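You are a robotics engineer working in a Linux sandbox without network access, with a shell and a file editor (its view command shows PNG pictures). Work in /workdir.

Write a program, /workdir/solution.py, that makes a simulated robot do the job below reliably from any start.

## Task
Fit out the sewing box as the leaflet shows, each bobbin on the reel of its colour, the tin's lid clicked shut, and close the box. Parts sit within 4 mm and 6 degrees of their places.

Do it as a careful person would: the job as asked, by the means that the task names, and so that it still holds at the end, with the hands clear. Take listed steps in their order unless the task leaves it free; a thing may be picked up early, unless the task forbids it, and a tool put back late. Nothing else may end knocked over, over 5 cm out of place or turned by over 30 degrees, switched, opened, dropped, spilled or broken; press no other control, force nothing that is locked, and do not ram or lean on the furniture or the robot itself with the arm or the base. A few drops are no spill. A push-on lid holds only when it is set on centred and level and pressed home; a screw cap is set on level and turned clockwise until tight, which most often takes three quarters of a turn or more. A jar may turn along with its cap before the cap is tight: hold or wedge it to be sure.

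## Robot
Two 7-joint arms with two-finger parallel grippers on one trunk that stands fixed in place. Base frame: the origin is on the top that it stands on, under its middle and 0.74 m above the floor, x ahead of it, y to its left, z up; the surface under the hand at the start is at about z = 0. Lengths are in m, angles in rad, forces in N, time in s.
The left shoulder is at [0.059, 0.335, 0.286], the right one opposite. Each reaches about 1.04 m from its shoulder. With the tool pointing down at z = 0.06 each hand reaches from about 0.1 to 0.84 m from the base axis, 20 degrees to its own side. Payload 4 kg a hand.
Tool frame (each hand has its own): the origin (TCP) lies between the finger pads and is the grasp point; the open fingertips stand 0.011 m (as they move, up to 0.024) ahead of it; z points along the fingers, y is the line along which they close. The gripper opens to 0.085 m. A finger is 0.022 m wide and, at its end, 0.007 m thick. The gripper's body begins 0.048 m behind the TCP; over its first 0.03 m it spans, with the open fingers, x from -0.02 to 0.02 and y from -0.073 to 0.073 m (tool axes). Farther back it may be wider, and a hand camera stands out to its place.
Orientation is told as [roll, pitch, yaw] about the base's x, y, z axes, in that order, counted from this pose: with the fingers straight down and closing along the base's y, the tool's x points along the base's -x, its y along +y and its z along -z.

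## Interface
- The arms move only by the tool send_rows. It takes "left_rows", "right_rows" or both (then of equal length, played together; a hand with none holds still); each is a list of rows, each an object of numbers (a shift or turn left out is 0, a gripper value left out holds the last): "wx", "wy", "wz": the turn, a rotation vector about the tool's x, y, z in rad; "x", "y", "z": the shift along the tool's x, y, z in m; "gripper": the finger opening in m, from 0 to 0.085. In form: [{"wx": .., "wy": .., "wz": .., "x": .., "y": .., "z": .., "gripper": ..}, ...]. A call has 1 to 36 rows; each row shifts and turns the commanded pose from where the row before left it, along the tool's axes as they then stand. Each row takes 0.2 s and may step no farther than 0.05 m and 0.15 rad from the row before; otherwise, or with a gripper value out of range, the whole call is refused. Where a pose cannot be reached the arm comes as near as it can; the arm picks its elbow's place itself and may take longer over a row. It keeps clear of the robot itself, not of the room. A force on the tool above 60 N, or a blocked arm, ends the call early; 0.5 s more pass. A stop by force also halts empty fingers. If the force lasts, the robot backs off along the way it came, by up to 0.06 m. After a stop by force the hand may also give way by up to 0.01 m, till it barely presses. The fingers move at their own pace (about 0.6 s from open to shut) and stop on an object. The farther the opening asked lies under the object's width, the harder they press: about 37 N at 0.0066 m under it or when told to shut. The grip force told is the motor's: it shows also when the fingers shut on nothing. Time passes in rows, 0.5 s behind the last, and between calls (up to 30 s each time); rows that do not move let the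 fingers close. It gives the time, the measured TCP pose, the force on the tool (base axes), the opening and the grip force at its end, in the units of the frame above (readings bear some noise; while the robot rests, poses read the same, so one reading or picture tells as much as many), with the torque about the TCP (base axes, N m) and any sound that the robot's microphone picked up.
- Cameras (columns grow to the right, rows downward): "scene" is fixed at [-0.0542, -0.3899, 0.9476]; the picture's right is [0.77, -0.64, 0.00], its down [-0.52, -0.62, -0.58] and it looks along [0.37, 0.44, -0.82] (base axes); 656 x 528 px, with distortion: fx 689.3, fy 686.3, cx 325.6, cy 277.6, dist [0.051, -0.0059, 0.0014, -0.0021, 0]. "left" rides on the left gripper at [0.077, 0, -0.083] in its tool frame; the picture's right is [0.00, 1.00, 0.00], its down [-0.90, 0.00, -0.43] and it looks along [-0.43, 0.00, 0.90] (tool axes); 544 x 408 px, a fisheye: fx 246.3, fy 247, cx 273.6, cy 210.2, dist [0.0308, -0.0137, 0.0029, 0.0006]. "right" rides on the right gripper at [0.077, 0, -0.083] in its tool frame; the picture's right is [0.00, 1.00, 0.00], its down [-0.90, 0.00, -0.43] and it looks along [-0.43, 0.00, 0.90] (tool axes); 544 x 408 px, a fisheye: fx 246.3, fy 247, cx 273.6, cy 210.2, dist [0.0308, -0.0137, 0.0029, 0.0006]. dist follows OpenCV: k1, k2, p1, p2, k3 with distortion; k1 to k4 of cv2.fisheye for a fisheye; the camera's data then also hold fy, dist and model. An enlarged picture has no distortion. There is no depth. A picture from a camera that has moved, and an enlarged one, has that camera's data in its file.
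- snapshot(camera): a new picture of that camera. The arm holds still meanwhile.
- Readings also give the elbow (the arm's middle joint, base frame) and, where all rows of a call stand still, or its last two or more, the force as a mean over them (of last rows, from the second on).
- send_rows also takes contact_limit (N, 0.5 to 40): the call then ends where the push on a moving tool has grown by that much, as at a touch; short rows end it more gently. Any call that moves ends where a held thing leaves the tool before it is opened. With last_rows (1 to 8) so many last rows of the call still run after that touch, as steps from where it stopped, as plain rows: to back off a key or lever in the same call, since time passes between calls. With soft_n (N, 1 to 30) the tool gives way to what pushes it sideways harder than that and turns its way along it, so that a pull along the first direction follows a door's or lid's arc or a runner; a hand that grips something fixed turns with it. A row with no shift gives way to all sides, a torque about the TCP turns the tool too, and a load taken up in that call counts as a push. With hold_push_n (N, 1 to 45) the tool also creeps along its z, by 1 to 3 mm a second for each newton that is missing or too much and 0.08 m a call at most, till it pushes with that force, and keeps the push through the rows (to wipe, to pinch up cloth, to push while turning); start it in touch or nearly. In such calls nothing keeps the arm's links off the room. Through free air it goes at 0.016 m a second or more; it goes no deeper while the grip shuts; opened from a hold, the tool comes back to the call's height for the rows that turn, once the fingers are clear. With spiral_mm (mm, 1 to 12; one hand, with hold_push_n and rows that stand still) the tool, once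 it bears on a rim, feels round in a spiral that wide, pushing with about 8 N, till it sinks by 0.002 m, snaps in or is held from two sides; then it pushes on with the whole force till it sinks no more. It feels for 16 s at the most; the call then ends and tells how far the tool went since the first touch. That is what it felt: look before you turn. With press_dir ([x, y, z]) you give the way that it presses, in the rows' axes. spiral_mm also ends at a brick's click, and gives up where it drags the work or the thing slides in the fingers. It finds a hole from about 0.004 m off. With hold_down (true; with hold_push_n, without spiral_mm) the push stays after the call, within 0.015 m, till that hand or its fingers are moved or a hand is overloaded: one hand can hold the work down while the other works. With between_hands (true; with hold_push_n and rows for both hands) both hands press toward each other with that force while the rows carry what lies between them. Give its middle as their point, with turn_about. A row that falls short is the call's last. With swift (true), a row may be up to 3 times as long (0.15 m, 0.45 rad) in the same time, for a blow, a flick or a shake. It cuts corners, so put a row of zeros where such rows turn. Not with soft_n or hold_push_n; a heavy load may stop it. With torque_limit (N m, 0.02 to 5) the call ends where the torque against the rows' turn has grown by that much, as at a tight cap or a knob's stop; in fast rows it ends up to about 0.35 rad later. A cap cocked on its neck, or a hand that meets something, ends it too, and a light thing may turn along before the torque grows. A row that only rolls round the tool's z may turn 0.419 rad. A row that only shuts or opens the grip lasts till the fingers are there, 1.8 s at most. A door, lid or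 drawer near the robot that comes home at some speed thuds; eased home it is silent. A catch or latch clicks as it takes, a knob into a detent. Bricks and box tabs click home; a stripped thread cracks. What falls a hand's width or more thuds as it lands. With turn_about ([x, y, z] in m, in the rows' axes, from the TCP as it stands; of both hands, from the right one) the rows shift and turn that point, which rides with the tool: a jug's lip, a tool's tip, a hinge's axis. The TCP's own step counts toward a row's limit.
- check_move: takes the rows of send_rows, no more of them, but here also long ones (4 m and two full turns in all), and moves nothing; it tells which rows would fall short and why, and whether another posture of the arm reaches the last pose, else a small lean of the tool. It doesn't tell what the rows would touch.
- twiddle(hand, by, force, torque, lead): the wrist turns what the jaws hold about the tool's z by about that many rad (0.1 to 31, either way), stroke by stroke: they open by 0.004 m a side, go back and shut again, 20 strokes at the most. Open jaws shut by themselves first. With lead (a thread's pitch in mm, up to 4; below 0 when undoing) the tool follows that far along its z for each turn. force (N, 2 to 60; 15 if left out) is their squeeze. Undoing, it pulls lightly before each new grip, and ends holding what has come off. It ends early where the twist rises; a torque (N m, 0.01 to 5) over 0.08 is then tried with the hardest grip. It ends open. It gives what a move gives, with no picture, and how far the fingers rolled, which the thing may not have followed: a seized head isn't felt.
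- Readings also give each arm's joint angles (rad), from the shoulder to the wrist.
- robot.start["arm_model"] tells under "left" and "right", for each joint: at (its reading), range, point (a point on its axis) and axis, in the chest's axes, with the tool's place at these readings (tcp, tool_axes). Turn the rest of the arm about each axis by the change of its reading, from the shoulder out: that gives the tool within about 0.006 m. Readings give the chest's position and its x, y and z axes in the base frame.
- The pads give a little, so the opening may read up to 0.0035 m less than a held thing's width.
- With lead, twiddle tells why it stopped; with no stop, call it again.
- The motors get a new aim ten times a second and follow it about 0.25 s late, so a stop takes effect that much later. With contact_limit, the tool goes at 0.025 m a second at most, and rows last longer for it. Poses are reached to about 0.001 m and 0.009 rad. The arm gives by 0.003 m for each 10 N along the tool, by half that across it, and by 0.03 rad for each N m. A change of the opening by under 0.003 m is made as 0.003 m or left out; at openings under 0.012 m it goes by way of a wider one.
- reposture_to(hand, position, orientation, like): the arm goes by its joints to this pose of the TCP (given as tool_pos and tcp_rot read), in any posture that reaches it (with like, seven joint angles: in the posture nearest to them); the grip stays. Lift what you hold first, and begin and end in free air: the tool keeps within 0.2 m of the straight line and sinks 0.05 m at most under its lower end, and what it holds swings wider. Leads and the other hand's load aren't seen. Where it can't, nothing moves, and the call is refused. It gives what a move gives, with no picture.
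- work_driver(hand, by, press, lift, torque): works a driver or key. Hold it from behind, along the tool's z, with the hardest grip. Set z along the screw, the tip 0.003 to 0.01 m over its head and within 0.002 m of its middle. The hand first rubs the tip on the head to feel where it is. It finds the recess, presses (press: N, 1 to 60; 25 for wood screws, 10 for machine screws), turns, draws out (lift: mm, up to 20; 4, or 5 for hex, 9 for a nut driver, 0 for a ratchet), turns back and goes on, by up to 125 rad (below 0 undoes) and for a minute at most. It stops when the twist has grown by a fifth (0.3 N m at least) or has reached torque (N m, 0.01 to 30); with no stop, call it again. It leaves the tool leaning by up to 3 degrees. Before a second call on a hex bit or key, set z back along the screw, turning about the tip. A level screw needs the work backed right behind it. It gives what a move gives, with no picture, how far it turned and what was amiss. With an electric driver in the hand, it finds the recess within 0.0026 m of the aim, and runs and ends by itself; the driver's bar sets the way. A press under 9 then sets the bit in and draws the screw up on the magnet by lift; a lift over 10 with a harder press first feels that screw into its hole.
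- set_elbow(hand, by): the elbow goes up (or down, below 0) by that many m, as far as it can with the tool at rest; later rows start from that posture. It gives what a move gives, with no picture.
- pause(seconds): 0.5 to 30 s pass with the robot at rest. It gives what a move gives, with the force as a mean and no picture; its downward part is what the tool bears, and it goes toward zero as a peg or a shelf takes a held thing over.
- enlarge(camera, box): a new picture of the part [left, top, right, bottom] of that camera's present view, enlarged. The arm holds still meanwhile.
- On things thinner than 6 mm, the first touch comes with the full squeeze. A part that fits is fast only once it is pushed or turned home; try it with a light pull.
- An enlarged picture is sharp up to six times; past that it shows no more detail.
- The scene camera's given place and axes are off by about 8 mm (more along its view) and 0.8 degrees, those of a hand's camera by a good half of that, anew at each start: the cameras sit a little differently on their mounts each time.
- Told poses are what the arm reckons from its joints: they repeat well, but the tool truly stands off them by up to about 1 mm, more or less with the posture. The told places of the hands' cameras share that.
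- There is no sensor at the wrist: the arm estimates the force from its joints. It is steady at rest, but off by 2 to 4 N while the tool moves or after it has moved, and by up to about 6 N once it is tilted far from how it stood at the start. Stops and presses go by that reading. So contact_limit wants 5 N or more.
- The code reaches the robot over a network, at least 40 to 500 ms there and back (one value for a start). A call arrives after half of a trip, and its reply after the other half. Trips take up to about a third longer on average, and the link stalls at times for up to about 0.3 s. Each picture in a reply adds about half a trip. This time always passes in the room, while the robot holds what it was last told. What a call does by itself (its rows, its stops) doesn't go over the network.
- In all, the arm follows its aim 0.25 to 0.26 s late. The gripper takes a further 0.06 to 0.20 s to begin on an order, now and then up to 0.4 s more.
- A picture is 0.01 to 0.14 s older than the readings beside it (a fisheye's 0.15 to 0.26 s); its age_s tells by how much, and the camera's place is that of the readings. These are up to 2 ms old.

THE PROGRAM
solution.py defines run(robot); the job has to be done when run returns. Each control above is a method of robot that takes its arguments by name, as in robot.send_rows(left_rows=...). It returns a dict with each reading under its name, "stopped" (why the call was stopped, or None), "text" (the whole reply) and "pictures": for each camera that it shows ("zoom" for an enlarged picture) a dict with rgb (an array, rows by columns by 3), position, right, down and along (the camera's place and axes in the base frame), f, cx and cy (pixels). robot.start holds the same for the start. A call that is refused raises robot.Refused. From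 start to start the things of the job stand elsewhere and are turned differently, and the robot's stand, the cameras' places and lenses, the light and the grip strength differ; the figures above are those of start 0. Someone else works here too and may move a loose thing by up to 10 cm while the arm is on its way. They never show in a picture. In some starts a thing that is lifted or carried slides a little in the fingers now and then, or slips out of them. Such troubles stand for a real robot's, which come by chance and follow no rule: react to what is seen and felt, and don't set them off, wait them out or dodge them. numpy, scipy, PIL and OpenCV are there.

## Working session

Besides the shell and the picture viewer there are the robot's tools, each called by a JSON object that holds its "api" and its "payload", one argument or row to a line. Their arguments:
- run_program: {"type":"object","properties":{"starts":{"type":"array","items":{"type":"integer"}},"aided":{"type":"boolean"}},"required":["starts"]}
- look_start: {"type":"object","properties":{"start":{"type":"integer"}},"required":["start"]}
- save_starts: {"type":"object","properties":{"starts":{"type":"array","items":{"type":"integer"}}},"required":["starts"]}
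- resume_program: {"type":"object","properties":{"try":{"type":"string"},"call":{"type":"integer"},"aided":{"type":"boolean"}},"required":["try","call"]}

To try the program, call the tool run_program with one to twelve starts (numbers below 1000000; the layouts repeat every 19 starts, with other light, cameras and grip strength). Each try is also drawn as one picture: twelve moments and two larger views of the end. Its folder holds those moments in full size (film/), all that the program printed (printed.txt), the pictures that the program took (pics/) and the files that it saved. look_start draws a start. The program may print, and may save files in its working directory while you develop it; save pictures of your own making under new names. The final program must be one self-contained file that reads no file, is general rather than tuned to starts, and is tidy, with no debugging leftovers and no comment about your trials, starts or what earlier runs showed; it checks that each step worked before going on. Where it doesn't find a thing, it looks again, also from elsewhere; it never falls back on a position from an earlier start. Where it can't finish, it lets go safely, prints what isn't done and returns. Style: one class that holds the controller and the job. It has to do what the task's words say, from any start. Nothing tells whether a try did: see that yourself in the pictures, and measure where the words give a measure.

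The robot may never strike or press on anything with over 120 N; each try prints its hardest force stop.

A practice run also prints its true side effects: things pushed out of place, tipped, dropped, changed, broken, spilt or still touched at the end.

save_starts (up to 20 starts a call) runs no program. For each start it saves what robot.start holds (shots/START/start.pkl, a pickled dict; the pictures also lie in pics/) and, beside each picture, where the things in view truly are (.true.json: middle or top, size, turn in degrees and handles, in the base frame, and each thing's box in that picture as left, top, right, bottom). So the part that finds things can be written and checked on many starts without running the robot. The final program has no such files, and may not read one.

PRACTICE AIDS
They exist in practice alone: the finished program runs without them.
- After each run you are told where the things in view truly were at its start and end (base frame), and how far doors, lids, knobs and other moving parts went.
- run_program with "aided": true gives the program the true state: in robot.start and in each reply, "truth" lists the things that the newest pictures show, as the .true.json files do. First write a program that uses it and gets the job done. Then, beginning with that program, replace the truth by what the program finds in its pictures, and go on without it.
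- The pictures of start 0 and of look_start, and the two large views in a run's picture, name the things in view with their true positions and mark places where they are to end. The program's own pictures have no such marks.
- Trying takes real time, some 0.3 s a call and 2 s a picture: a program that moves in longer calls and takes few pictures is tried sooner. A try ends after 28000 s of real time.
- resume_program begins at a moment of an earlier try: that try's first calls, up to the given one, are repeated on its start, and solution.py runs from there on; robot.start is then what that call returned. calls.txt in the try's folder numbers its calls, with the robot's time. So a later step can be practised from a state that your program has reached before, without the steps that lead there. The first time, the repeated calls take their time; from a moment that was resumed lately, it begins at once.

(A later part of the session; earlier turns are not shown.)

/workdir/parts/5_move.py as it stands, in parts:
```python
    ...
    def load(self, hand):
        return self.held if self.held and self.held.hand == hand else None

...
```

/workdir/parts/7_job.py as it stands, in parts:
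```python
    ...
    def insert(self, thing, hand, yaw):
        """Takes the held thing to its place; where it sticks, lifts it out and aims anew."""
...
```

{"api": "run_program", "payload": {
  "starts": [75,76,77,78,79,80]
}}

```text
start 75: the program ran to its end; ended at 1376 s after 718 calls; force stops 0; side effects: none; picture: runs/037_start75/film.png
truly, at the start (base frame, m): sewing box middle [0.271, 0.202, 0.018], turned -89.0 degrees; long divider middle [0.442, 0.455, 0.026], turned -88.0 degrees; short divider middle [0.408, 0.454, 0.026], turned -88.0 degrees; short divider middle [0.374, 0.453, 0.026], turned -88.0 degrees; peg rail middle [0.352, -0.069, 0.034], turned -92.0 degrees; cotton reel middle [0.431, 0.059, 0.022], turned -123.0 degrees; full bobbin middle [0.413, -0.224, 0.006], turned 1.0 degrees; cotton reel middle [0.203, -0.162, 0.022], turned -55.0 degrees; full bobbin middle [0.03, -0.089, 0.006], turned -162.0 degrees; cotton reel middle [0.251, -0.002, 0.022], turned -49.0 degrees; full bobbin middle [0.207, -0.067, 0.006], turned 28.0 degrees; cotton reel middle [0.161, -0.032, 0.022], turned 5.0 degrees; full bobbin middle [0.611, -0.13, 0.006], turned -180.0 degrees; cotton reel middle [0.278, -0.233, 0.022], turned 52.0 degrees; full bobbin middle [0.077, 0.071, 0.006], turned -56.0 degrees; felt pincushion middle [0.447, 0.231, 0.018], turned -31.0 degrees
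truly, at the end (base frame, m): sewing box middle [0.27, 0.201, 0.018], turned -89.0 degrees; long divider middle [0.278, 0.201, 0.028], turned -89.0 degrees; short divider middle [0.241, 0.16, 0.028], turned 1.0 degrees; short divider middle [0.239, 0.24, 0.028], turned 1.0 degrees; peg rail middle [0.318, 0.202, 0.042], turned -89.0 degrees; cotton reel middle [0.316, 0.291, 0.038], turned -65.0 degrees; full bobbin middle [0.316, 0.292, 0.066], turned 107.0 degrees; cotton reel middle [0.316, 0.246, 0.038], turned -83.0 degrees; cotton reel middle [0.319, 0.202, 0.038], turned -19.0 degrees; full bobbin middle [0.318, 0.202, 0.066], turned 28.0 degrees; cotton reel middle [0.318, 0.157, 0.038], turned 51.0 degrees; full bobbin middle [0.318, 0.157, 0.066], turned -156.0 degrees; cotton reel middle [0.32, 0.112, 0.038], turned 38.0 degrees; full bobbin middle [0.32, 0.112, 0.066], turned -9.0 degrees; felt pincushion middle [0.233, 0.281, 0.026], turned -74.0 degrees; steel thimble middle [0.214, 0.199, 0.019], turned -22.0 degrees
At 620 s: the red reel isn't between the fingers
The job is done.

start 76: the program ran to its end; ended at 1314 s after 707 calls; force stops 0; side effects: none; picture: runs/037_start76/film.png
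truly, at the start (base frame, m): sewing box middle [0.285, 0.185, 0.018], turned -90.0 degrees; long divider middle [0.484, 0.49, 0.026], turned -87.0 degrees; short divider middle [0.45, 0.488, 0.026], turned -87.0 degrees; short divider middle [0.416, 0.486, 0.026], turned -87.0 degrees; peg rail middle [0.357, -0.113, 0.034], turned -92.0 degrees; cotton reel middle [0.433, -0.042, 0.022], turned 144.0 degrees; full bobbin middle [0.287, -0.342, 0.006], turned -38.0 degrees; cotton reel middle [0.424, 0.159, 0.022], turned -18.0 degrees; full bobbin middle [0.13, -0.125, 0.006], turned -11.0 degrees; cotton reel middle [0.245, -0.145, 0.022], turned -136.0 degrees; full bobbin middle [0.229, 0.01, 0.006], turned 89.0 degrees; cotton reel middle [0.109, 0.167, 0.022], turned -173.0 degrees; full bobbin middle [0.455, -0.102, 0.006], turned 33.0 degrees; cotton reel middle [0.43, 0.108, 0.022], turned 127.0 degrees; full bobbin middle [0.28, 0.351, 0.006], turned -77.0 degrees; felt pincushion middle [0.434, 0.356, 0.018], turned -89.0 degrees
truly, at the end (base frame, m): sewing box middle [0.285, 0.185, 0.018], turned -90.0 degrees; long divider middle [0.293, 0.184, 0.028], turned -90.0 degrees; short divider middle [0.255, 0.144, 0.028], turned 0.0 degrees; short divider middle [0.255, 0.224, 0.028], turned 0.0 degrees; peg rail middle [0.334, 0.185, 0.042], turned -90.0 degrees; cotton reel middle [0.334, 0.274, 0.038], turned 158.0 degrees; full bobbin middle [0.334, 0.275, 0.066], turned -68.0 degrees; cotton reel middle [0.334, 0.23, 0.038], turned -18.0 degrees; full bobbin middle [0.334, 0.23, 0.066], turned -11.0 degrees; cotton reel middle [0.334, 0.185, 0.038], turned -121.0 degrees; full bobbin middle [0.334, 0.185, 0.066], turned 88.0 degrees; cotton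 reel middle [0.333, 0.14, 0.038], turned 142.0 degrees; full bobbin middle [0.333, 0.14, 0.066], turned 33.0 degrees; cotton reel middle [0.334, 0.095, 0.038], turned 142.0 degrees; full bobbin middle [0.333, 0.095, 0.066], turned -74.0 degrees; felt pincushion middle [0.248, 0.266, 0.026], turned 165.0 degrees
The job is done.

start 77: the program ran to its end; ended at 1211 s after 752 calls; force stops 0; side effects: none; picture: runs/037_start77/film.png
truly, at the start (base frame, m): sewing box middle [0.285, 0.185, 0.018], turned -90.0 degrees; long divider middle [0.456, 0.473, 0.026], turned -67.0 degrees; short divider middle [0.425, 0.46, 0.026], turned -67.0 degrees; short divider middle [0.394, 0.447, 0.026], turned -67.0 degrees; peg rail middle [0.319, -0.12, 0.034], turned -87.0 degrees; cotton reel middle [0.44, -0.118, 0.022], turned -133.0 degrees; full bobbin middle [0.47, 0.277, 0.006], turned 109.0 degrees; cotton reel middle [0.236, -0.05, 0.022], turned -142.0 degrees; full bobbin middle [0.093, 0.042, 0.006], turned 88.0 degrees; cotton reel middle [0.117, -0.014, 0.022], turned 90.0 degrees; full bobbin middle [0.134, -0.224, 0.006], turned -40.0 degrees; cotton reel middle [0.401, 0.017, 0.022], turned 98.0 degrees; full bobbin middle [0.136, 0.03, 0.006], turned -118.0 degrees; cotton reel middle [0.149, -0.114, 0.022], turned -177.0 degrees; full bobbin middle [0.486, 0.161, 0.006], turned 18.0 degrees; felt pincushion middle [0.124, 0.115, 0.018], turned -2.0 degrees
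truly, at the end (base frame, m): sewing box middle [0.285, 0.185, 0.018], turned -90.0 degrees; long divider middle [0.292, 0.185, 0.028], turned -90.0 degrees; short divider middle [0.254, 0.145, 0.028], turned 0.0 degrees; short divider middle [0.254, 0.225, 0.028], turned 0.0 degrees; peg rail middle [0.334, 0.185, 0.042], turned -90.0 degrees; cotton reel middle [0.334, 0.275, 0.038], turned -132.0 degrees; full bobbin middle [0.335, 0.275, 0.066], turned 110.0 degrees; cotton reel middle [0.334, 0.14, 0.038], turned 143.0 degrees; full bobbin middle [0.334, 0.095, 0.066], turned 54.0 degrees; steel thimble middle [0.229, 0.186, 0.019], turned 10.0 degrees; needle case middle [0.265, 0.184, 0.037], turned 62.0 degrees; button tin middle [0.249, 0.103, 0.022], turned -60.0 degrees; box lid middle [0.286, 0.184, 0.074], turned -90.0 degrees; tin lid middle [0.249, 0.103, 0.037], turned 136.0 degrees; leaflet middle [0.454, -0.475, 0.133], turned -90.0 degrees; padded arm middle [0.191, -0.561, 0.009], turned -180.0 degrees
At 546 s: the purple reel has slipped out of the fingers
At 800 s: the blue bobbin isn't between the fingers
The job is done.

start 78: the program ran to its end; ended at 1336 s after 802 calls; force stops 0; side effects: none; picture: runs/037_start78/film.png
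truly, at the start (base frame, m): sewing box middle [0.28, 0.189, 0.018], turned -94.0 degrees; long divider middle [0.437, 0.501, 0.026], turned -98.0 degrees; short divider middle [0.403, 0.506, 0.026], turned -98.0 degrees; short divider middle [0.369, 0.511, 0.026], turned -98.0 degrees; peg rail middle [0.361, -0.123, 0.034], turned -88.0 degrees; cotton reel middle [0.223, -0.085, 0.022], turned 49.0 degrees; full bobbin middle [0.113, 0.19, 0.006], turned 38.0 degrees; cotton reel middle [0.445, 0.225, 0.022], turned -52.0 degrees; full bobbin middle [0.16, -0.182, 0.006], turned 87.0 degrees; cotton reel middle [0.095, -0.047, 0.022], turned 157.0 degrees; full bobbin middle [0.502, -0.045, 0.006], turned 161.0 degrees; cotton reel middle [0.43, 0.066, 0.022], turned 100.0 degrees; full bobbin middle [0.055, -0.119, 0.006], turned 28.0 degrees; cotton reel middle [0.451, -0.083, 0.022], turned 21.0 degrees; full bobbin middle [0.255, -0.037, 0.006], turned 165.0 degrees; felt pincushion middle [0.488, 0.133, 0.018], turned -80.0 degrees
truly, at the end (base frame, m): sewing box middle [0.28, 0.19, 0.018], turned -94.0 degrees; long divider middle [0.288, 0.189, 0.028], turned -94.0 degrees; short divider middle [0.253, 0.232, 0.028], turned -4.0 degrees; short divider middle [0.247, 0.152, 0.028], turned -4.0 degrees; peg rail middle [0.328, 0.187, 0.042], turned -94.0 degrees; cotton reel middle [0.334, 0.276, 0.038], turned 60.0 degrees; full bobbin middle [0.334, 0.277, 0.066], turned 34.0 degrees; cotton reel middle [0.331, 0.232, 0.038], turned -56.0 degrees; full bobbin middle [0.331, 0.232, 0.066], turned 97.0 degrees; cotton reel middle [0.328, 0.187, 0.038], turned 153.0 degrees; full bobbin middle [0.328, 0.187, 0.066], turned -146.0 degrees; cotton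 reel middle [0.325, 0.142, 0.038], turned 96.0 degrees; full bobbin middle [0.325, 0.142, 0.066], turned -20.0 degrees; cotton reel middle [0.322, 0.098, 0.038], turned 16.0 degrees; full bobbin middle [0.321, 0.097, 0.066], turned 171.0 degrees; felt pincushion middle [0.25, 0.273, 0.026], turned -114.0 degrees
At 446 s: the peg rail has slipped out of the fingers
At 1115 s: the box lid isn't where it was
The job is done.

start 79: the program ran to its end; ended at 1168 s after 701 calls; force stops 0; side effects: none; picture: runs/037_start79/film.png
truly, at the start (base frame, m): sewing box middle [0.285, 0.185, 0.018], turned -90.0 degrees; long divider middle [0.507, 0.425, 0.026], turned -91.0 degrees; short divider middle [0.473, 0.425, 0.026], turned -91.0 degrees; short divider middle [0.439, 0.426, 0.026], turned -91.0 degrees; peg rail middle [0.33, -0.091, 0.034], turned -90.0 degrees; cotton reel middle [0.113, 0.163, 0.022], turned 53.0 degrees; full bobbin middle [0.263, -0.142, 0.006], turned 143.0 degrees; cotton reel middle [0.418, 0.141, 0.022], turned -37.0 degrees; full bobbin middle [0.461, -0.107, 0.006], turned -27.0 degrees; cotton reel middle [0.515, -0.182, 0.022], turned -171.0 degrees; full bobbin middle [0.196, 0.017, 0.006], turned 120.0 degrees; cotton reel middle [0.201, -0.224, 0.022], turned 54.0 degrees; full bobbin middle [0.266, -0.09, 0.006], turned -151.0 degrees; cotton reel middle [0.019, -0.174, 0.022], turned 133.0 degrees; full bobbin middle [0.165, 0.239, 0.006], turned 167.0 degrees; felt pincushion middle [0.452, 0.263, 0.018], turned -108.0 degrees
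truly, at the end (base frame, m): sewing box middle [0.286, 0.186, 0.018], turned -90.0 degrees; long divider middle [0.294, 0.186, 0.028], turned -90.0 degrees; short divider middle [0.255, 0.146, 0.028], turned -1.0 degrees; short divider middle [0.255, 0.227, 0.028], turned -1.0 degrees; peg rail middle [0.335, 0.186, 0.042], turned -91.0 degrees; cotton reel middle [0.335, 0.276, 0.038], turned -38.0 degrees; full bobbin middle [0.336, 0.275, 0.066], turned 142.0 degrees; cotton reel middle [0.336, 0.231, 0.038], turned -8.0 degrees; full bobbin middle [0.335, 0.231, 0.066], turned -27.0 degrees; cotton reel middle [0.335, 0.186, 0.038], turned -142.0 degrees; full bobbin middle [0.334, 0.186, 0.066], turned 134.0 degrees; cotton reel middle [0.335, 0.14, 0.038], turned 113.0 degrees; full bobbin middle [0.334, 0.141, 0.066], turned -145.0 degrees; full bobbin middle [0.333, 0.096, 0.066], turned 164.0 degrees; felt pincushion middle [0.25, 0.269, 0.026], turned 146.0 degrees; steel thimble middle [0.229, 0.187, 0.019], turned 114.0 degrees
The job is done.

start 80: the program ran to its end; ended at 1230 s after 808 calls; force stops 0; side effects: none; picture: runs/037_start80/film.png
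truly, at the start (base frame, m): sewing box middle [0.285, 0.185, 0.018], turned -90.0 degrees; long divider middle [0.456, 0.418, 0.026], turned -79.0 degrees; short divider middle [0.422, 0.412, 0.026], turned -79.0 degrees; short divider middle [0.389, 0.405, 0.026], turned -79.0 degrees; peg rail middle [0.354, -0.094, 0.034], turned -89.0 degrees; cotton reel middle [0.214, -0.135, 0.022], turned 177.0 degrees; full bobbin middle [0.141, 0.054, 0.006], turned 5.0 degrees; cotton reel middle [0.27, -0.14, 0.022], turned -154.0 degrees; full bobbin middle [0.48, 0.071, 0.006], turned 139.0 degrees; cotton reel middle [0.223, -0.2, 0.022], turned -36.0 degrees; full bobbin middle [0.175, -0.222, 0.006], turned 82.0 degrees; cotton reel middle [0.08, -0.136, 0.022], turned 62.0 degrees; full bobbin middle [0.132, -0.253, 0.006], turned -62.0 degrees; cotton reel middle [0.277, -0.235, 0.022], turned -178.0 degrees; full bobbin middle [0.1, 0.18, 0.006], turned -30.0 degrees; felt pincushion middle [0.438, 0.141, 0.018], turned -9.0 degrees
truly, at the end (base frame, m): sewing box middle [0.285, 0.185, 0.018], turned -90.0 degrees; long divider middle [0.293, 0.184, 0.028], turned -90.0 degrees; short divider middle [0.254, 0.144, 0.028], turned 0.0 degrees; short divider middle [0.254, 0.224, 0.028], turned 0.0 degrees; peg rail middle [0.333, 0.186, 0.042], turned -91.0 degrees; cotton reel middle [0.334, 0.275, 0.038], turned -169.0 degrees; full bobbin middle [0.335, 0.276, 0.066], turned 34.0 degrees; cotton reel middle [0.334, 0.23, 0.038], turned -155.0 degrees; full bobbin middle [0.334, 0.23, 0.066], turned 138.0 degrees; cotton reel middle [0.333, 0.185, 0.038], turned 8.0 degrees; full bobbin middle [0.333, 0.186, 0.066], turned 81.0 degrees; cotton reel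 middle [0.332, 0.14, 0.038], turned 125.0 degrees; full bobbin middle [0.332, 0.141, 0.066], turned -157.0 degrees; cotton reel middle [0.332, 0.096, 0.038], turned -164.0 degrees; full bobbin middle [0.332, 0.096, 0.066], turned -16.0 degrees; felt pincushion middle [0.249, 0.265, 0.026], turned 48.0 degrees
At 576 s: the blue reel doesn't sit in its place
At 923 s: the pincushion isn't where it was
The job is done.
```

```bash
cd /workdir && cat dev/ends.py | head -20; cat > dev/last.py <<'E'
"""last picture of the open box per try (the latest one with the most thread colours in it)"""
import sys,glob,json; sys.path.insert(0,'/workdir/dev')
import numpy as np, cv2
ims=[]
for d in sorted(glob.glob(f'/workdir/runs/{sys.argv[1]}_start*')):
    fs=sorted(glob.glob(d+'/pics/*_zoom.png'),key=lambda f:int(f.split('/')[-1].split('_')[0]))
    best=None
    for f in fs[::-1][:60]:
        im=cv2.imread(f); h=cv2.cvtColor(cv2.GaussianBlur(im,(0,0),1.5),cv2.COLOR_BGR2HSV); H,S=h[...,0].astype(int),h[...,1]
        pink=((H>160)&(H<176)&(S>90)).sum(); purple=((H>125)&(H<150)&(S>80)).sum()
        z=json.load(open(f[:-3]+'json'))['position'][2]
        if pink>150 and purple>40 and z<0.275: best=(f,im); break
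    f,im=best
    im=np.clip(im*(200/np.percentile(im,95)),0,255).astype(np.uint8)[::-1,::-1]
    im=np.ascontiguousarray(cv2.resize(im,(460,460),interpolation=cv2.INTER_AREA))
    cv2.putText(im,'%s  pic %d from last'%(d.split('start')[-1],len(fs)-fs.index(f)),(5,22),0,0.7,(0,0,255),2); ims.append(im)
while len(ims)%3: ims.append(ims[0]*0)
cv2.imwrite('/tmp/b.png',np.vstack([np.hstack(ims[i:i+3]) for i in range(0,len(ims),3)]))
E
python3 dev/last.py 037; python3 dev/ends.py 037; grep -h -i -c "snap\|click" runs/037_start*/calls.txt
```

```text
"""python3 dev/ends.py RUNPREFIX: last film frame of each try"""
import sys,glob,cv2,numpy as np
ims=[]
for run in sorted(glob.glob(f'/workdir/runs/{sys.argv[1]}_start*'),key=lambda r:int(r.split('start')[-1])):
    f=cv2.imread(run+'/film.png'); im=np.ascontiguousarray(f[600:1000,70:570]); cv2.putText(im,run.split('start')[-1],(5,25),0,0.9,(0,0,255),2); ims.append(im)
c=3
while len(ims)%c: ims.append(0*ims[0])
cv2.imwrite('/tmp/a.png',np.vstack([np.hstack(ims[i:i+c]) for i in range(0,len(ims),c)]))
0
0
0
0
0
0
```

View /tmp/b.png

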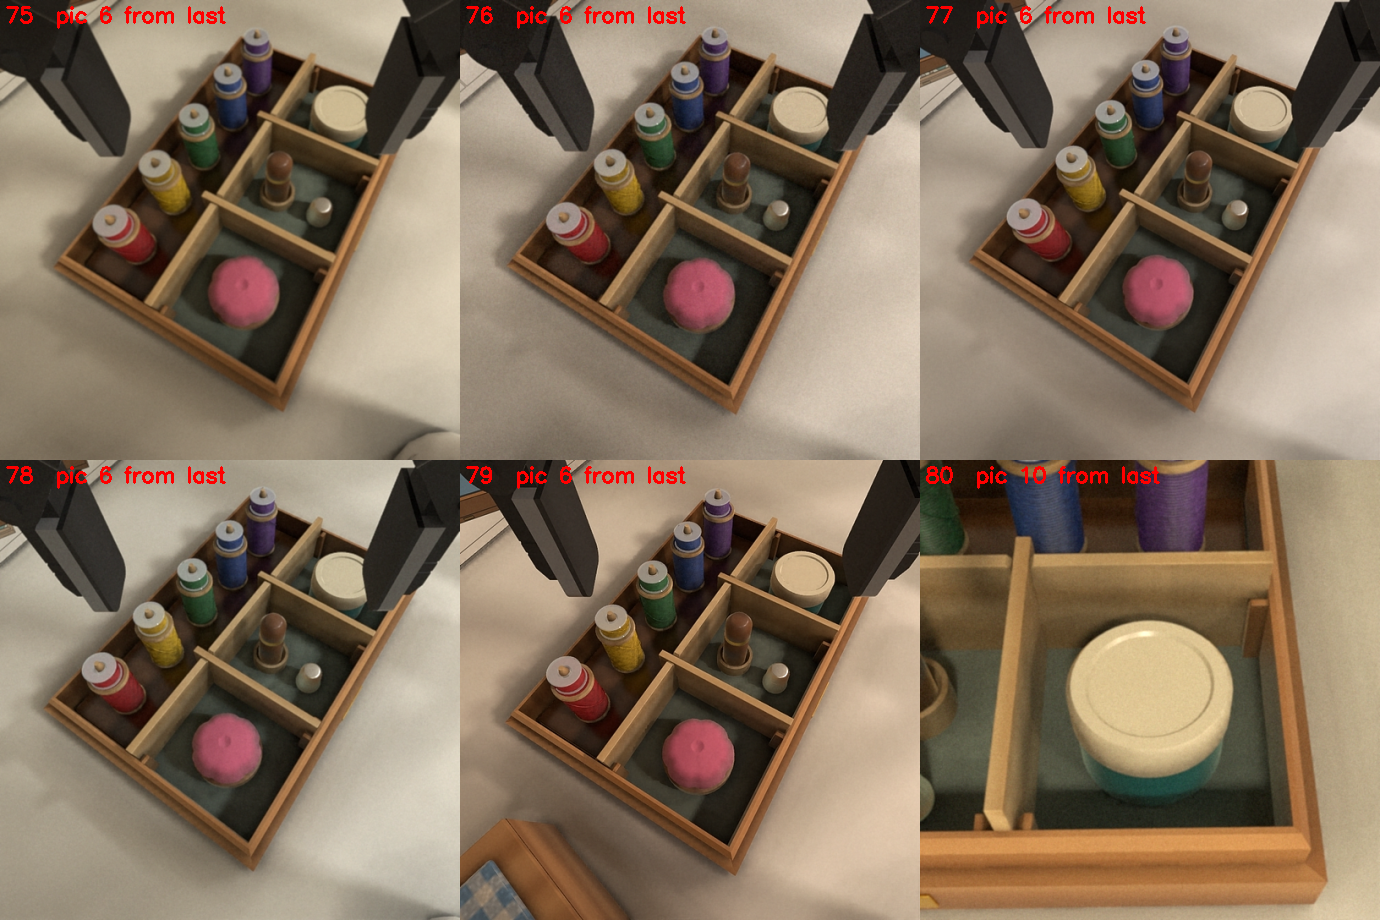

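View /tmp/a.png

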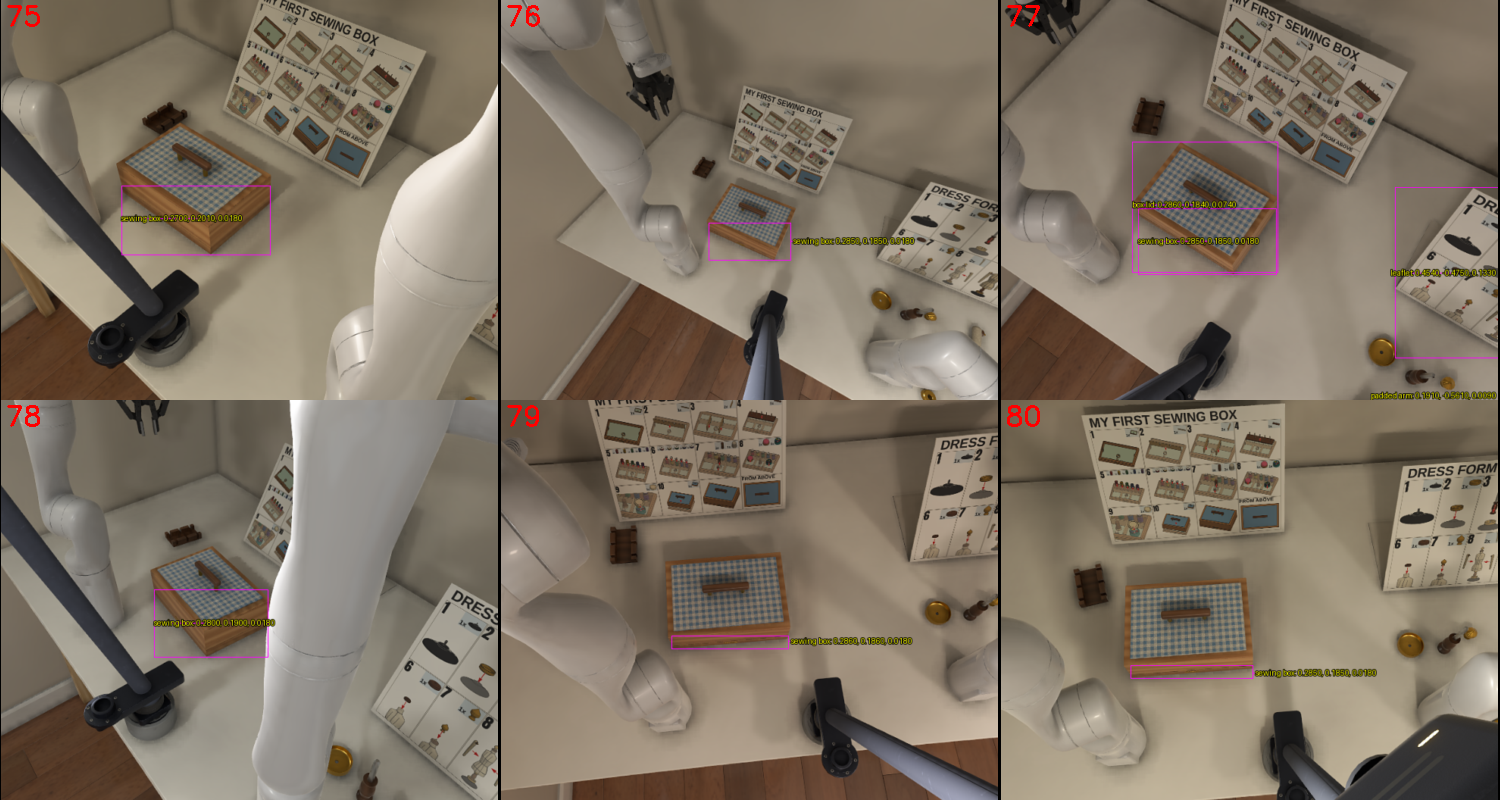

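{"api": "run_program", "payload": {
  "starts": [81,82,83,84,85,86]
}}

```text
start 81: the program ran to its end; ended at 1191 s after 689 calls; force stops 0; side effects: none; picture: runs/038_start81/film.png
truly, at the start (base frame, m): sewing box middle [0.285, 0.185, 0.018], turned -90.0 degrees; long divider middle [0.482, 0.449, 0.026], turned -74.0 degrees; short divider middle [0.45, 0.439, 0.026], turned -74.0 degrees; short divider middle [0.417, 0.43, 0.026], turned -74.0 degrees; peg rail middle [0.331, -0.108, 0.034], turned -89.0 degrees; cotton reel middle [0.151, -0.017, 0.022], turned -175.0 degrees; full bobbin middle [0.141, 0.226, 0.006], turned 130.0 degrees; cotton reel middle [0.546, -0.093, 0.022], turned 111.0 degrees; full bobbin middle [0.122, -0.211, 0.006], turned 16.0 degrees; cotton reel middle [0.065, -0.117, 0.022], turned 164.0 degrees; full bobbin middle [0.49, 0.09, 0.006], turned -39.0 degrees; cotton reel middle [0.399, -0.217, 0.022], turned 47.0 degrees; full bobbin middle [0.112, -0.168, 0.006], turned -163.0 degrees; cotton reel middle [0.105, 0.151, 0.022], turned -75.0 degrees; full bobbin middle [0.445, 0.099, 0.006], turned 109.0 degrees; felt pincushion middle [0.57, -0.18, 0.018], turned -70.0 degrees
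truly, at the end (base frame, m): sewing box middle [0.285, 0.185, 0.018], turned -90.0 degrees; long divider middle [0.294, 0.184, 0.028], turned -90.0 degrees; short divider middle [0.255, 0.225, 0.028], turned 0.0 degrees; short divider middle [0.255, 0.144, 0.028], turned 0.0 degrees; peg rail middle [0.335, 0.184, 0.042], turned -90.0 degrees; cotton reel middle [0.335, 0.274, 0.038], turned 141.0 degrees; cotton reel middle [0.335, 0.23, 0.038], turned 81.0 degrees; full bobbin middle [0.335, 0.184, 0.066], turned -39.0 degrees; cotton reel middle [0.335, 0.139, 0.038], turned 62.0 degrees; full bobbin middle [0.335, 0.094, 0.066], turned 111.0 degrees; felt pincushion middle [0.249, 0.266, 0.026], turned 5.0 degrees; steel thimble middle [0.229, 0.186, 0.019], turned -46.0 degrees; needle case middle [0.266, 0.185, 0.037], turned -1.0 degrees; button tin middle [0.25, 0.104, 0.022], turned -81.0 degrees; box lid middle [0.286, 0.185, 0.074], turned -90.0 degrees; tin lid middle [0.25, 0.104, 0.037], turned 143.0 degrees
At 501 s: the green reel isn't between the fingers
The job is done.

start 82: the program ran to its end; ended at 1235 s after 751 calls; force stops 0; side effects: none; picture: runs/038_start82/film.png
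truly, at the start (base frame, m): sewing box middle [0.28, 0.182, 0.018], turned -87.0 degrees; long divider middle [0.496, 0.366, 0.026], turned -92.0 degrees; short divider middle [0.462, 0.367, 0.026], turned -92.0 degrees; short divider middle [0.428, 0.368, 0.026], turned -92.0 degrees; peg rail middle [0.335, -0.09, 0.034], turned -88.0 degrees; cotton reel middle [0.095, 0.189, 0.022], turned 40.0 degrees; full bobbin middle [0.459, -0.177, 0.006], turned -178.0 degrees; cotton reel middle [0.438, 0.223, 0.022], turned -173.0 degrees; full bobbin middle [0.45, -0.003, 0.006], turned 50.0 degrees; cotton reel middle [0.072, -0.193, 0.022], turned -162.0 degrees; full bobbin middle [0.059, 0.062, 0.006], turned -13.0 degrees; cotton reel middle [0.527, -0.178, 0.022], turned -96.0 degrees; full bobbin middle [0.186, -0.19, 0.006], turned -124.0 degrees; cotton reel middle [0.262, -0.057, 0.022], turned -46.0 degrees; full bobbin middle [0.399, -0.054, 0.006], turned 147.0 degrees; felt pincushion middle [0.458, 0.145, 0.018], turned -141.0 degrees
truly, at the end (base frame, m): sewing box middle [0.28, 0.182, 0.018], turned -87.0 degrees; long divider middle [0.288, 0.182, 0.028], turned -87.0 degrees; short divider middle [0.247, 0.22, 0.028], turned 3.0 degrees; short divider middle [0.251, 0.14, 0.028], turned 3.0 degrees; peg rail middle [0.328, 0.185, 0.042], turned -87.0 degrees; cotton reel middle [0.324, 0.275, 0.038], turned -32.0 degrees; full bobbin middle [0.323, 0.274, 0.066], turned -175.0 degrees; cotton reel middle [0.327, 0.23, 0.038], turned -135.0 degrees; full bobbin middle [0.326, 0.23, 0.066], turned 53.0 degrees; cotton reel middle [0.329, 0.185, 0.038], turned -113.0 degrees; full bobbin middle [0.329, 0.185, 0.066], turned -85.0 degrees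; cotton reel middle [0.331, 0.14, 0.038], turned -32.0 degrees; full bobbin middle [0.331, 0.14, 0.066], turned -122.0 degrees; cotton reel middle [0.334, 0.094, 0.038], turned -27.0 degrees; full bobbin middle [0.334, 0.095, 0.066], turned 150.0 degrees; felt pincushion middle [0.239, 0.262, 0.026], turned -154.0 degrees
At 496 s: the yellow reel isn't between the fingers
The job is done.

start 83: the program ran to its end; ended at 1163 s after 654 calls; force stops 0; side effects: none; picture: runs/038_start83/film.png
truly, at the start (base frame, m): sewing box middle [0.314, 0.198, 0.018], turned -82.0 degrees; long divider middle [0.496, 0.454, 0.026], turned -81.0 degrees; short divider middle [0.463, 0.449, 0.026], turned -81.0 degrees; short divider middle [0.429, 0.444, 0.026], turned -81.0 degrees; peg rail middle [0.338, -0.103, 0.034], turned -88.0 degrees; cotton reel middle [0.437, -0.126, 0.022], turned -10.0 degrees; full bobbin middle [0.399, -0.065, 0.006], turned 104.0 degrees; cotton reel middle [0.164, 0.25, 0.022], turned 126.0 degrees; full bobbin middle [0.194, 0.0, 0.006], turned 162.0 degrees; cotton reel middle [0.474, -0.05, 0.022], turned 160.0 degrees; full bobbin middle [0.171, 0.089, 0.006], turned -89.0 degrees; cotton reel middle [0.09, -0.04, 0.022], turned -125.0 degrees; full bobbin middle [0.147, -0.011, 0.006], turned -146.0 degrees; cotton reel middle [0.102, 0.223, 0.022], turned 107.0 degrees; full bobbin middle [0.46, 0.191, 0.006], turned -28.0 degrees; felt pincushion middle [0.472, 0.072, 0.018], turned -51.0 degrees
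truly, at the end (base frame, m): sewing box middle [0.314, 0.198, 0.018], turned -82.0 degrees; long divider middle [0.321, 0.199, 0.028], turned -82.0 degrees; short divider middle [0.289, 0.154, 0.028], turned 8.0 degrees; short divider middle [0.278, 0.233, 0.028], turned 8.0 degrees; peg rail middle [0.362, 0.205, 0.042], turned -82.0 degrees; cotton reel middle [0.349, 0.293, 0.038], turned -2.0 degrees; full bobbin middle [0.349, 0.294, 0.066], turned 113.0 degrees; cotton reel middle [0.355, 0.25, 0.038], turned 165.0 degrees; full bobbin middle [0.355, 0.249, 0.066], turned 171.0 degrees; cotton reel middle [0.362, 0.204, 0.038], turned 153.0 degrees; full bobbin middle [0.361, 0.205, 0.066], turned -80.0 degrees; cotton reel middle [0.368, 0.16, 0.038], turned -132.0 degrees; full bobbin middle [0.368, 0.16, 0.066], turned -152.0 degrees; cotton reel middle [0.374, 0.116, 0.038], turned 70.0 degrees; full bobbin middle [0.375, 0.115, 0.066], turned -5.0 degrees; felt pincushion middle [0.266, 0.274, 0.026], turned -59.0 degrees
The job is done.

start 84: the program ran to its end; ended at 1188 s after 654 calls; force stops 0; side effects: none; picture: runs/038_start84/film.png
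truly, at the start (base frame, m): sewing box middle [0.286, 0.091, 0.018], turned -88.0 degrees; long divider middle [0.486, 0.325, 0.026], turned -79.0 degrees; short divider middle [0.452, 0.318, 0.026], turned -79.0 degrees; short divider middle [0.419, 0.312, 0.026], turned -79.0 degrees; peg rail middle [0.325, -0.193, 0.034], turned -90.0 degrees; cotton reel middle [0.219, -0.181, 0.022], turned 141.0 degrees; full bobbin middle [0.127, 0.185, 0.006], turned -152.0 degrees; cotton reel middle [0.224, -0.254, 0.022], turned -123.0 degrees; full bobbin middle [0.169, -0.202, 0.006], turned -156.0 degrees; cotton reel middle [0.12, -0.074, 0.022], turned -159.0 degrees; full bobbin middle [0.403, -0.258, 0.006], turned 5.0 degrees; cotton reel middle [0.074, -0.142, 0.022], turned -74.0 degrees; full bobbin middle [0.071, 0.094, 0.006], turned -14.0 degrees; cotton reel middle [0.254, -0.329, 0.022], turned 158.0 degrees; full bobbin middle [0.15, 0.058, 0.006], turned 69.0 degrees; felt pincushion middle [0.453, 0.009, 0.018], turned -96.0 degrees
truly, at the end (base frame, m): sewing box middle [0.286, 0.092, 0.018], turned -87.0 degrees; long divider middle [0.295, 0.092, 0.028], turned -87.0 degrees; short divider middle [0.254, 0.13, 0.028], turned 2.0 degrees; short divider middle [0.258, 0.05, 0.028], turned 2.0 degrees; peg rail middle [0.335, 0.095, 0.042], turned -88.0 degrees; cotton reel middle [0.331, 0.185, 0.038], turned 159.0 degrees; full bobbin middle [0.331, 0.184, 0.066], turned -150.0 degrees; cotton reel middle [0.333, 0.139, 0.038], turned -136.0 degrees; full bobbin middle [0.333, 0.14, 0.066], turned -154.0 degrees; cotton reel middle [0.334, 0.094, 0.038], turned -156.0 degrees; full bobbin middle [0.335, 0.094, 0.066], turned -7.0 degrees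; cotton reel middle [0.337, 0.05, 0.038], turned 34.0 degrees; cotton reel middle [0.338, 0.005, 0.038], turned 175.0 degrees; full bobbin middle [0.339, 0.005, 0.066], turned 57.0 degrees; felt pincushion middle [0.246, 0.171, 0.026], turned -109.0 degrees; steel thimble middle [0.23, 0.088, 0.019], turned -11.0 degrees
The job is done.

start 85: the program ran to its end; ended at 1504 s after 831 calls; force stops 0; side effects: none; picture: runs/038_start85/film.png
truly, at the start (base frame, m): sewing box middle [0.285, 0.185, 0.018], turned -90.0 degrees; long divider middle [0.493, 0.428, 0.026], turned -101.0 degrees; short divider middle [0.46, 0.434, 0.026], turned -101.0 degrees; short divider middle [0.426, 0.44, 0.026], turned -101.0 degrees; peg rail middle [0.318, -0.099, 0.034], turned -86.0 degrees; cotton reel middle [0.46, 0.036, 0.022], turned -25.0 degrees; full bobbin middle [0.216, -0.214, 0.006], turned -70.0 degrees; cotton reel middle [0.125, 0.174, 0.022], turned -172.0 degrees; full bobbin middle [0.141, 0.017, 0.006], turned 54.0 degrees; cotton reel middle [0.174, -0.052, 0.022], turned 29.0 degrees; full bobbin middle [0.465, 0.1, 0.006], turned -53.0 degrees; cotton reel middle [0.444, 0.198, 0.022], turned -126.0 degrees; full bobbin middle [0.151, 0.115, 0.006], turned 95.0 degrees; cotton reel middle [0.417, -0.06, 0.022], turned 84.0 degrees; full bobbin middle [0.022, -0.171, 0.006], turned -83.0 degrees; felt pincushion middle [0.539, -0.094, 0.018], turned 22.0 degrees
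truly, at the end (base frame, m): sewing box middle [0.285, 0.185, 0.018], turned -90.0 degrees; long divider middle [0.293, 0.185, 0.028], turned -90.0 degrees; short divider middle [0.254, 0.145, 0.028], turned 0.0 degrees; short divider middle [0.254, 0.225, 0.028], turned 0.0 degrees; peg rail middle [0.334, 0.185, 0.042], turned -90.0 degrees; cotton reel middle [0.334, 0.274, 0.038], turned -24.0 degrees; full bobbin middle [0.334, 0.275, 0.066], turned -65.0 degrees; cotton reel middle [0.334, 0.23, 0.038], turned -109.0 degrees; full bobbin middle [0.334, 0.231, 0.066], turned 83.0 degrees; cotton reel middle [0.334, 0.185, 0.038], turned 21.0 degrees; full bobbin middle [0.334, 0.185, 0.066], turned -53.0 degrees; cotton reel middle [0.334, 0.139, 0.038], turned -67.0 degrees; full bobbin middle [0.334, 0.14, 0.066], turned 110.0 degrees; cotton reel middle [0.334, 0.094, 0.038], turned 84.0 degrees; full bobbin middle [0.334, 0.095, 0.066], turned -114.0 degrees; felt pincushion middle [0.247, 0.266, 0.026], turned -7.0 degrees
At 562 s: the yellow reel isn't between the fingers
At 728 s: the green reel has slipped out of the fingers
At 1326 s: the tin lid doesn't sit in its place
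The job is done.

start 86: the program ran to its end; ended at 1378 s after 784 calls; force stops 0; side effects: none; picture: runs/038_start86/film.png
truly, at the start (base frame, m): sewing box middle [0.224, 0.161, 0.018], turned 179.0 degrees; long divider middle [0.497, 0.438, 0.026], turned -84.0 degrees; short divider middle [0.463, 0.435, 0.026], turned -84.0 degrees; short divider middle [0.429, 0.431, 0.026], turned -84.0 degrees; peg rail middle [0.322, -0.099, 0.034], turned -88.0 degrees; cotton reel middle [0.457, 0.168, 0.022], turned 74.0 degrees; full bobbin middle [0.24, -0.132, 0.006], turned 81.0 degrees; cotton reel middle [0.022, -0.199, 0.022], turned -129.0 degrees; full bobbin middle [0.479, -0.03, 0.006], turned 5.0 degrees; cotton reel middle [0.516, -0.126, 0.022], turned 110.0 degrees; full bobbin middle [0.083, -0.05, 0.006], turned -169.0 degrees; cotton reel middle [0.142, 0.007, 0.022], turned -112.0 degrees; full bobbin middle [0.225, -0.029, 0.006], turned -100.0 degrees; cotton reel middle [0.511, -0.076, 0.022], turned -86.0 degrees; full bobbin middle [0.126, -0.159, 0.006], turned -65.0 degrees; felt pincushion middle [0.464, 0.27, 0.018], turned 93.0 degrees
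truly, at the end (base frame, m): sewing box middle [0.224, 0.161, 0.018], turned 179.0 degrees; long divider middle [0.224, 0.153, 0.028], turned 179.0 degrees; short divider middle [0.265, 0.19, 0.028], turned -91.0 degrees; short divider middle [0.185, 0.192, 0.028], turned -91.0 degrees; peg rail middle [0.223, 0.112, 0.042], turned -2.0 degrees; cotton reel middle [0.313, 0.109, 0.038], turned 87.0 degrees; full bobbin middle [0.313, 0.109, 0.066], turned 79.0 degrees; full bobbin middle [0.268, 0.11, 0.066], turned 34.0 degrees; cotton reel middle [0.222, 0.112, 0.038], turned -160.0 degrees; cotton reel middle [0.178, 0.113, 0.038], turned -115.0 degrees; full bobbin middle [0.178, 0.113, 0.066], turned -112.0 degrees; cotton reel middle [0.133, 0.114, 0.038], turned -73.0 degrees; felt pincushion middle [0.307, 0.195, 0.026], turned 76.0 degrees; steel thimble middle [0.226, 0.217, 0.019], turned 54.0 degrees; needle case middle [0.225, 0.181, 0.037], turned -143.0 degrees; button tin middle [0.145, 0.199, 0.022], turned -102.0 degrees
At 422 s: the peg rail has slipped out of the fingers
At 708 s: the blue reel has slipped out of the fingers
The job is done.
```

```bash
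cd /workdir && cat > dev/last.py <<'E'
import sys,glob
import numpy as np, cv2
ims=[]
for a in sys.argv[1:]:
    d,k=(a.split(':')+['6'])[:2]
    fs=sorted(glob.glob(f'/workdir/runs/{d}/pics/*_zoom.png'),key=lambda f:int(f.split('/')[-1].split('_')[0]))
    im=cv2.imread(fs[-int(k)])
    im=np.clip(im*(200/np.percentile(im,95)),0,255).astype(np.uint8)[::-1,::-1]
    im=np.ascontiguousarray(cv2.resize(im,(400,400),interpolation=cv2.INTER_AREA))
    cv2.putText(im,'%s -%s'%(d.split('start')[-1],k),(5,22),0,0.7,(0,0,255),2); ims.append(im)
while len(ims)%4: ims.append(ims[0]*0)
cv2.imwrite('/tmp/b.png',np.vstack([np.hstack(ims[i:i+4]) for i in range(0,len(ims),4)]))
E
python3 dev/last.py 037_start80 038_start81 038_start82 038_start83 038_start84 038_start85 038_start86 038_start85:8; python3 dev/ends.py 038; tail -n 3 runs/038_start85/calls.txt | cut -c1-200; cat runs/038_start85/printed.txt
```

```text
829 1494.5 s check_move
830 1501.5 s send_rows
831 1503.8 s send_rows
At 562 s: the yellow reel isn't between the fingers
At 728 s: the green reel has slipped out of the fingers
At 1326 s: the tin lid doesn't sit in its place
The job is done.
```

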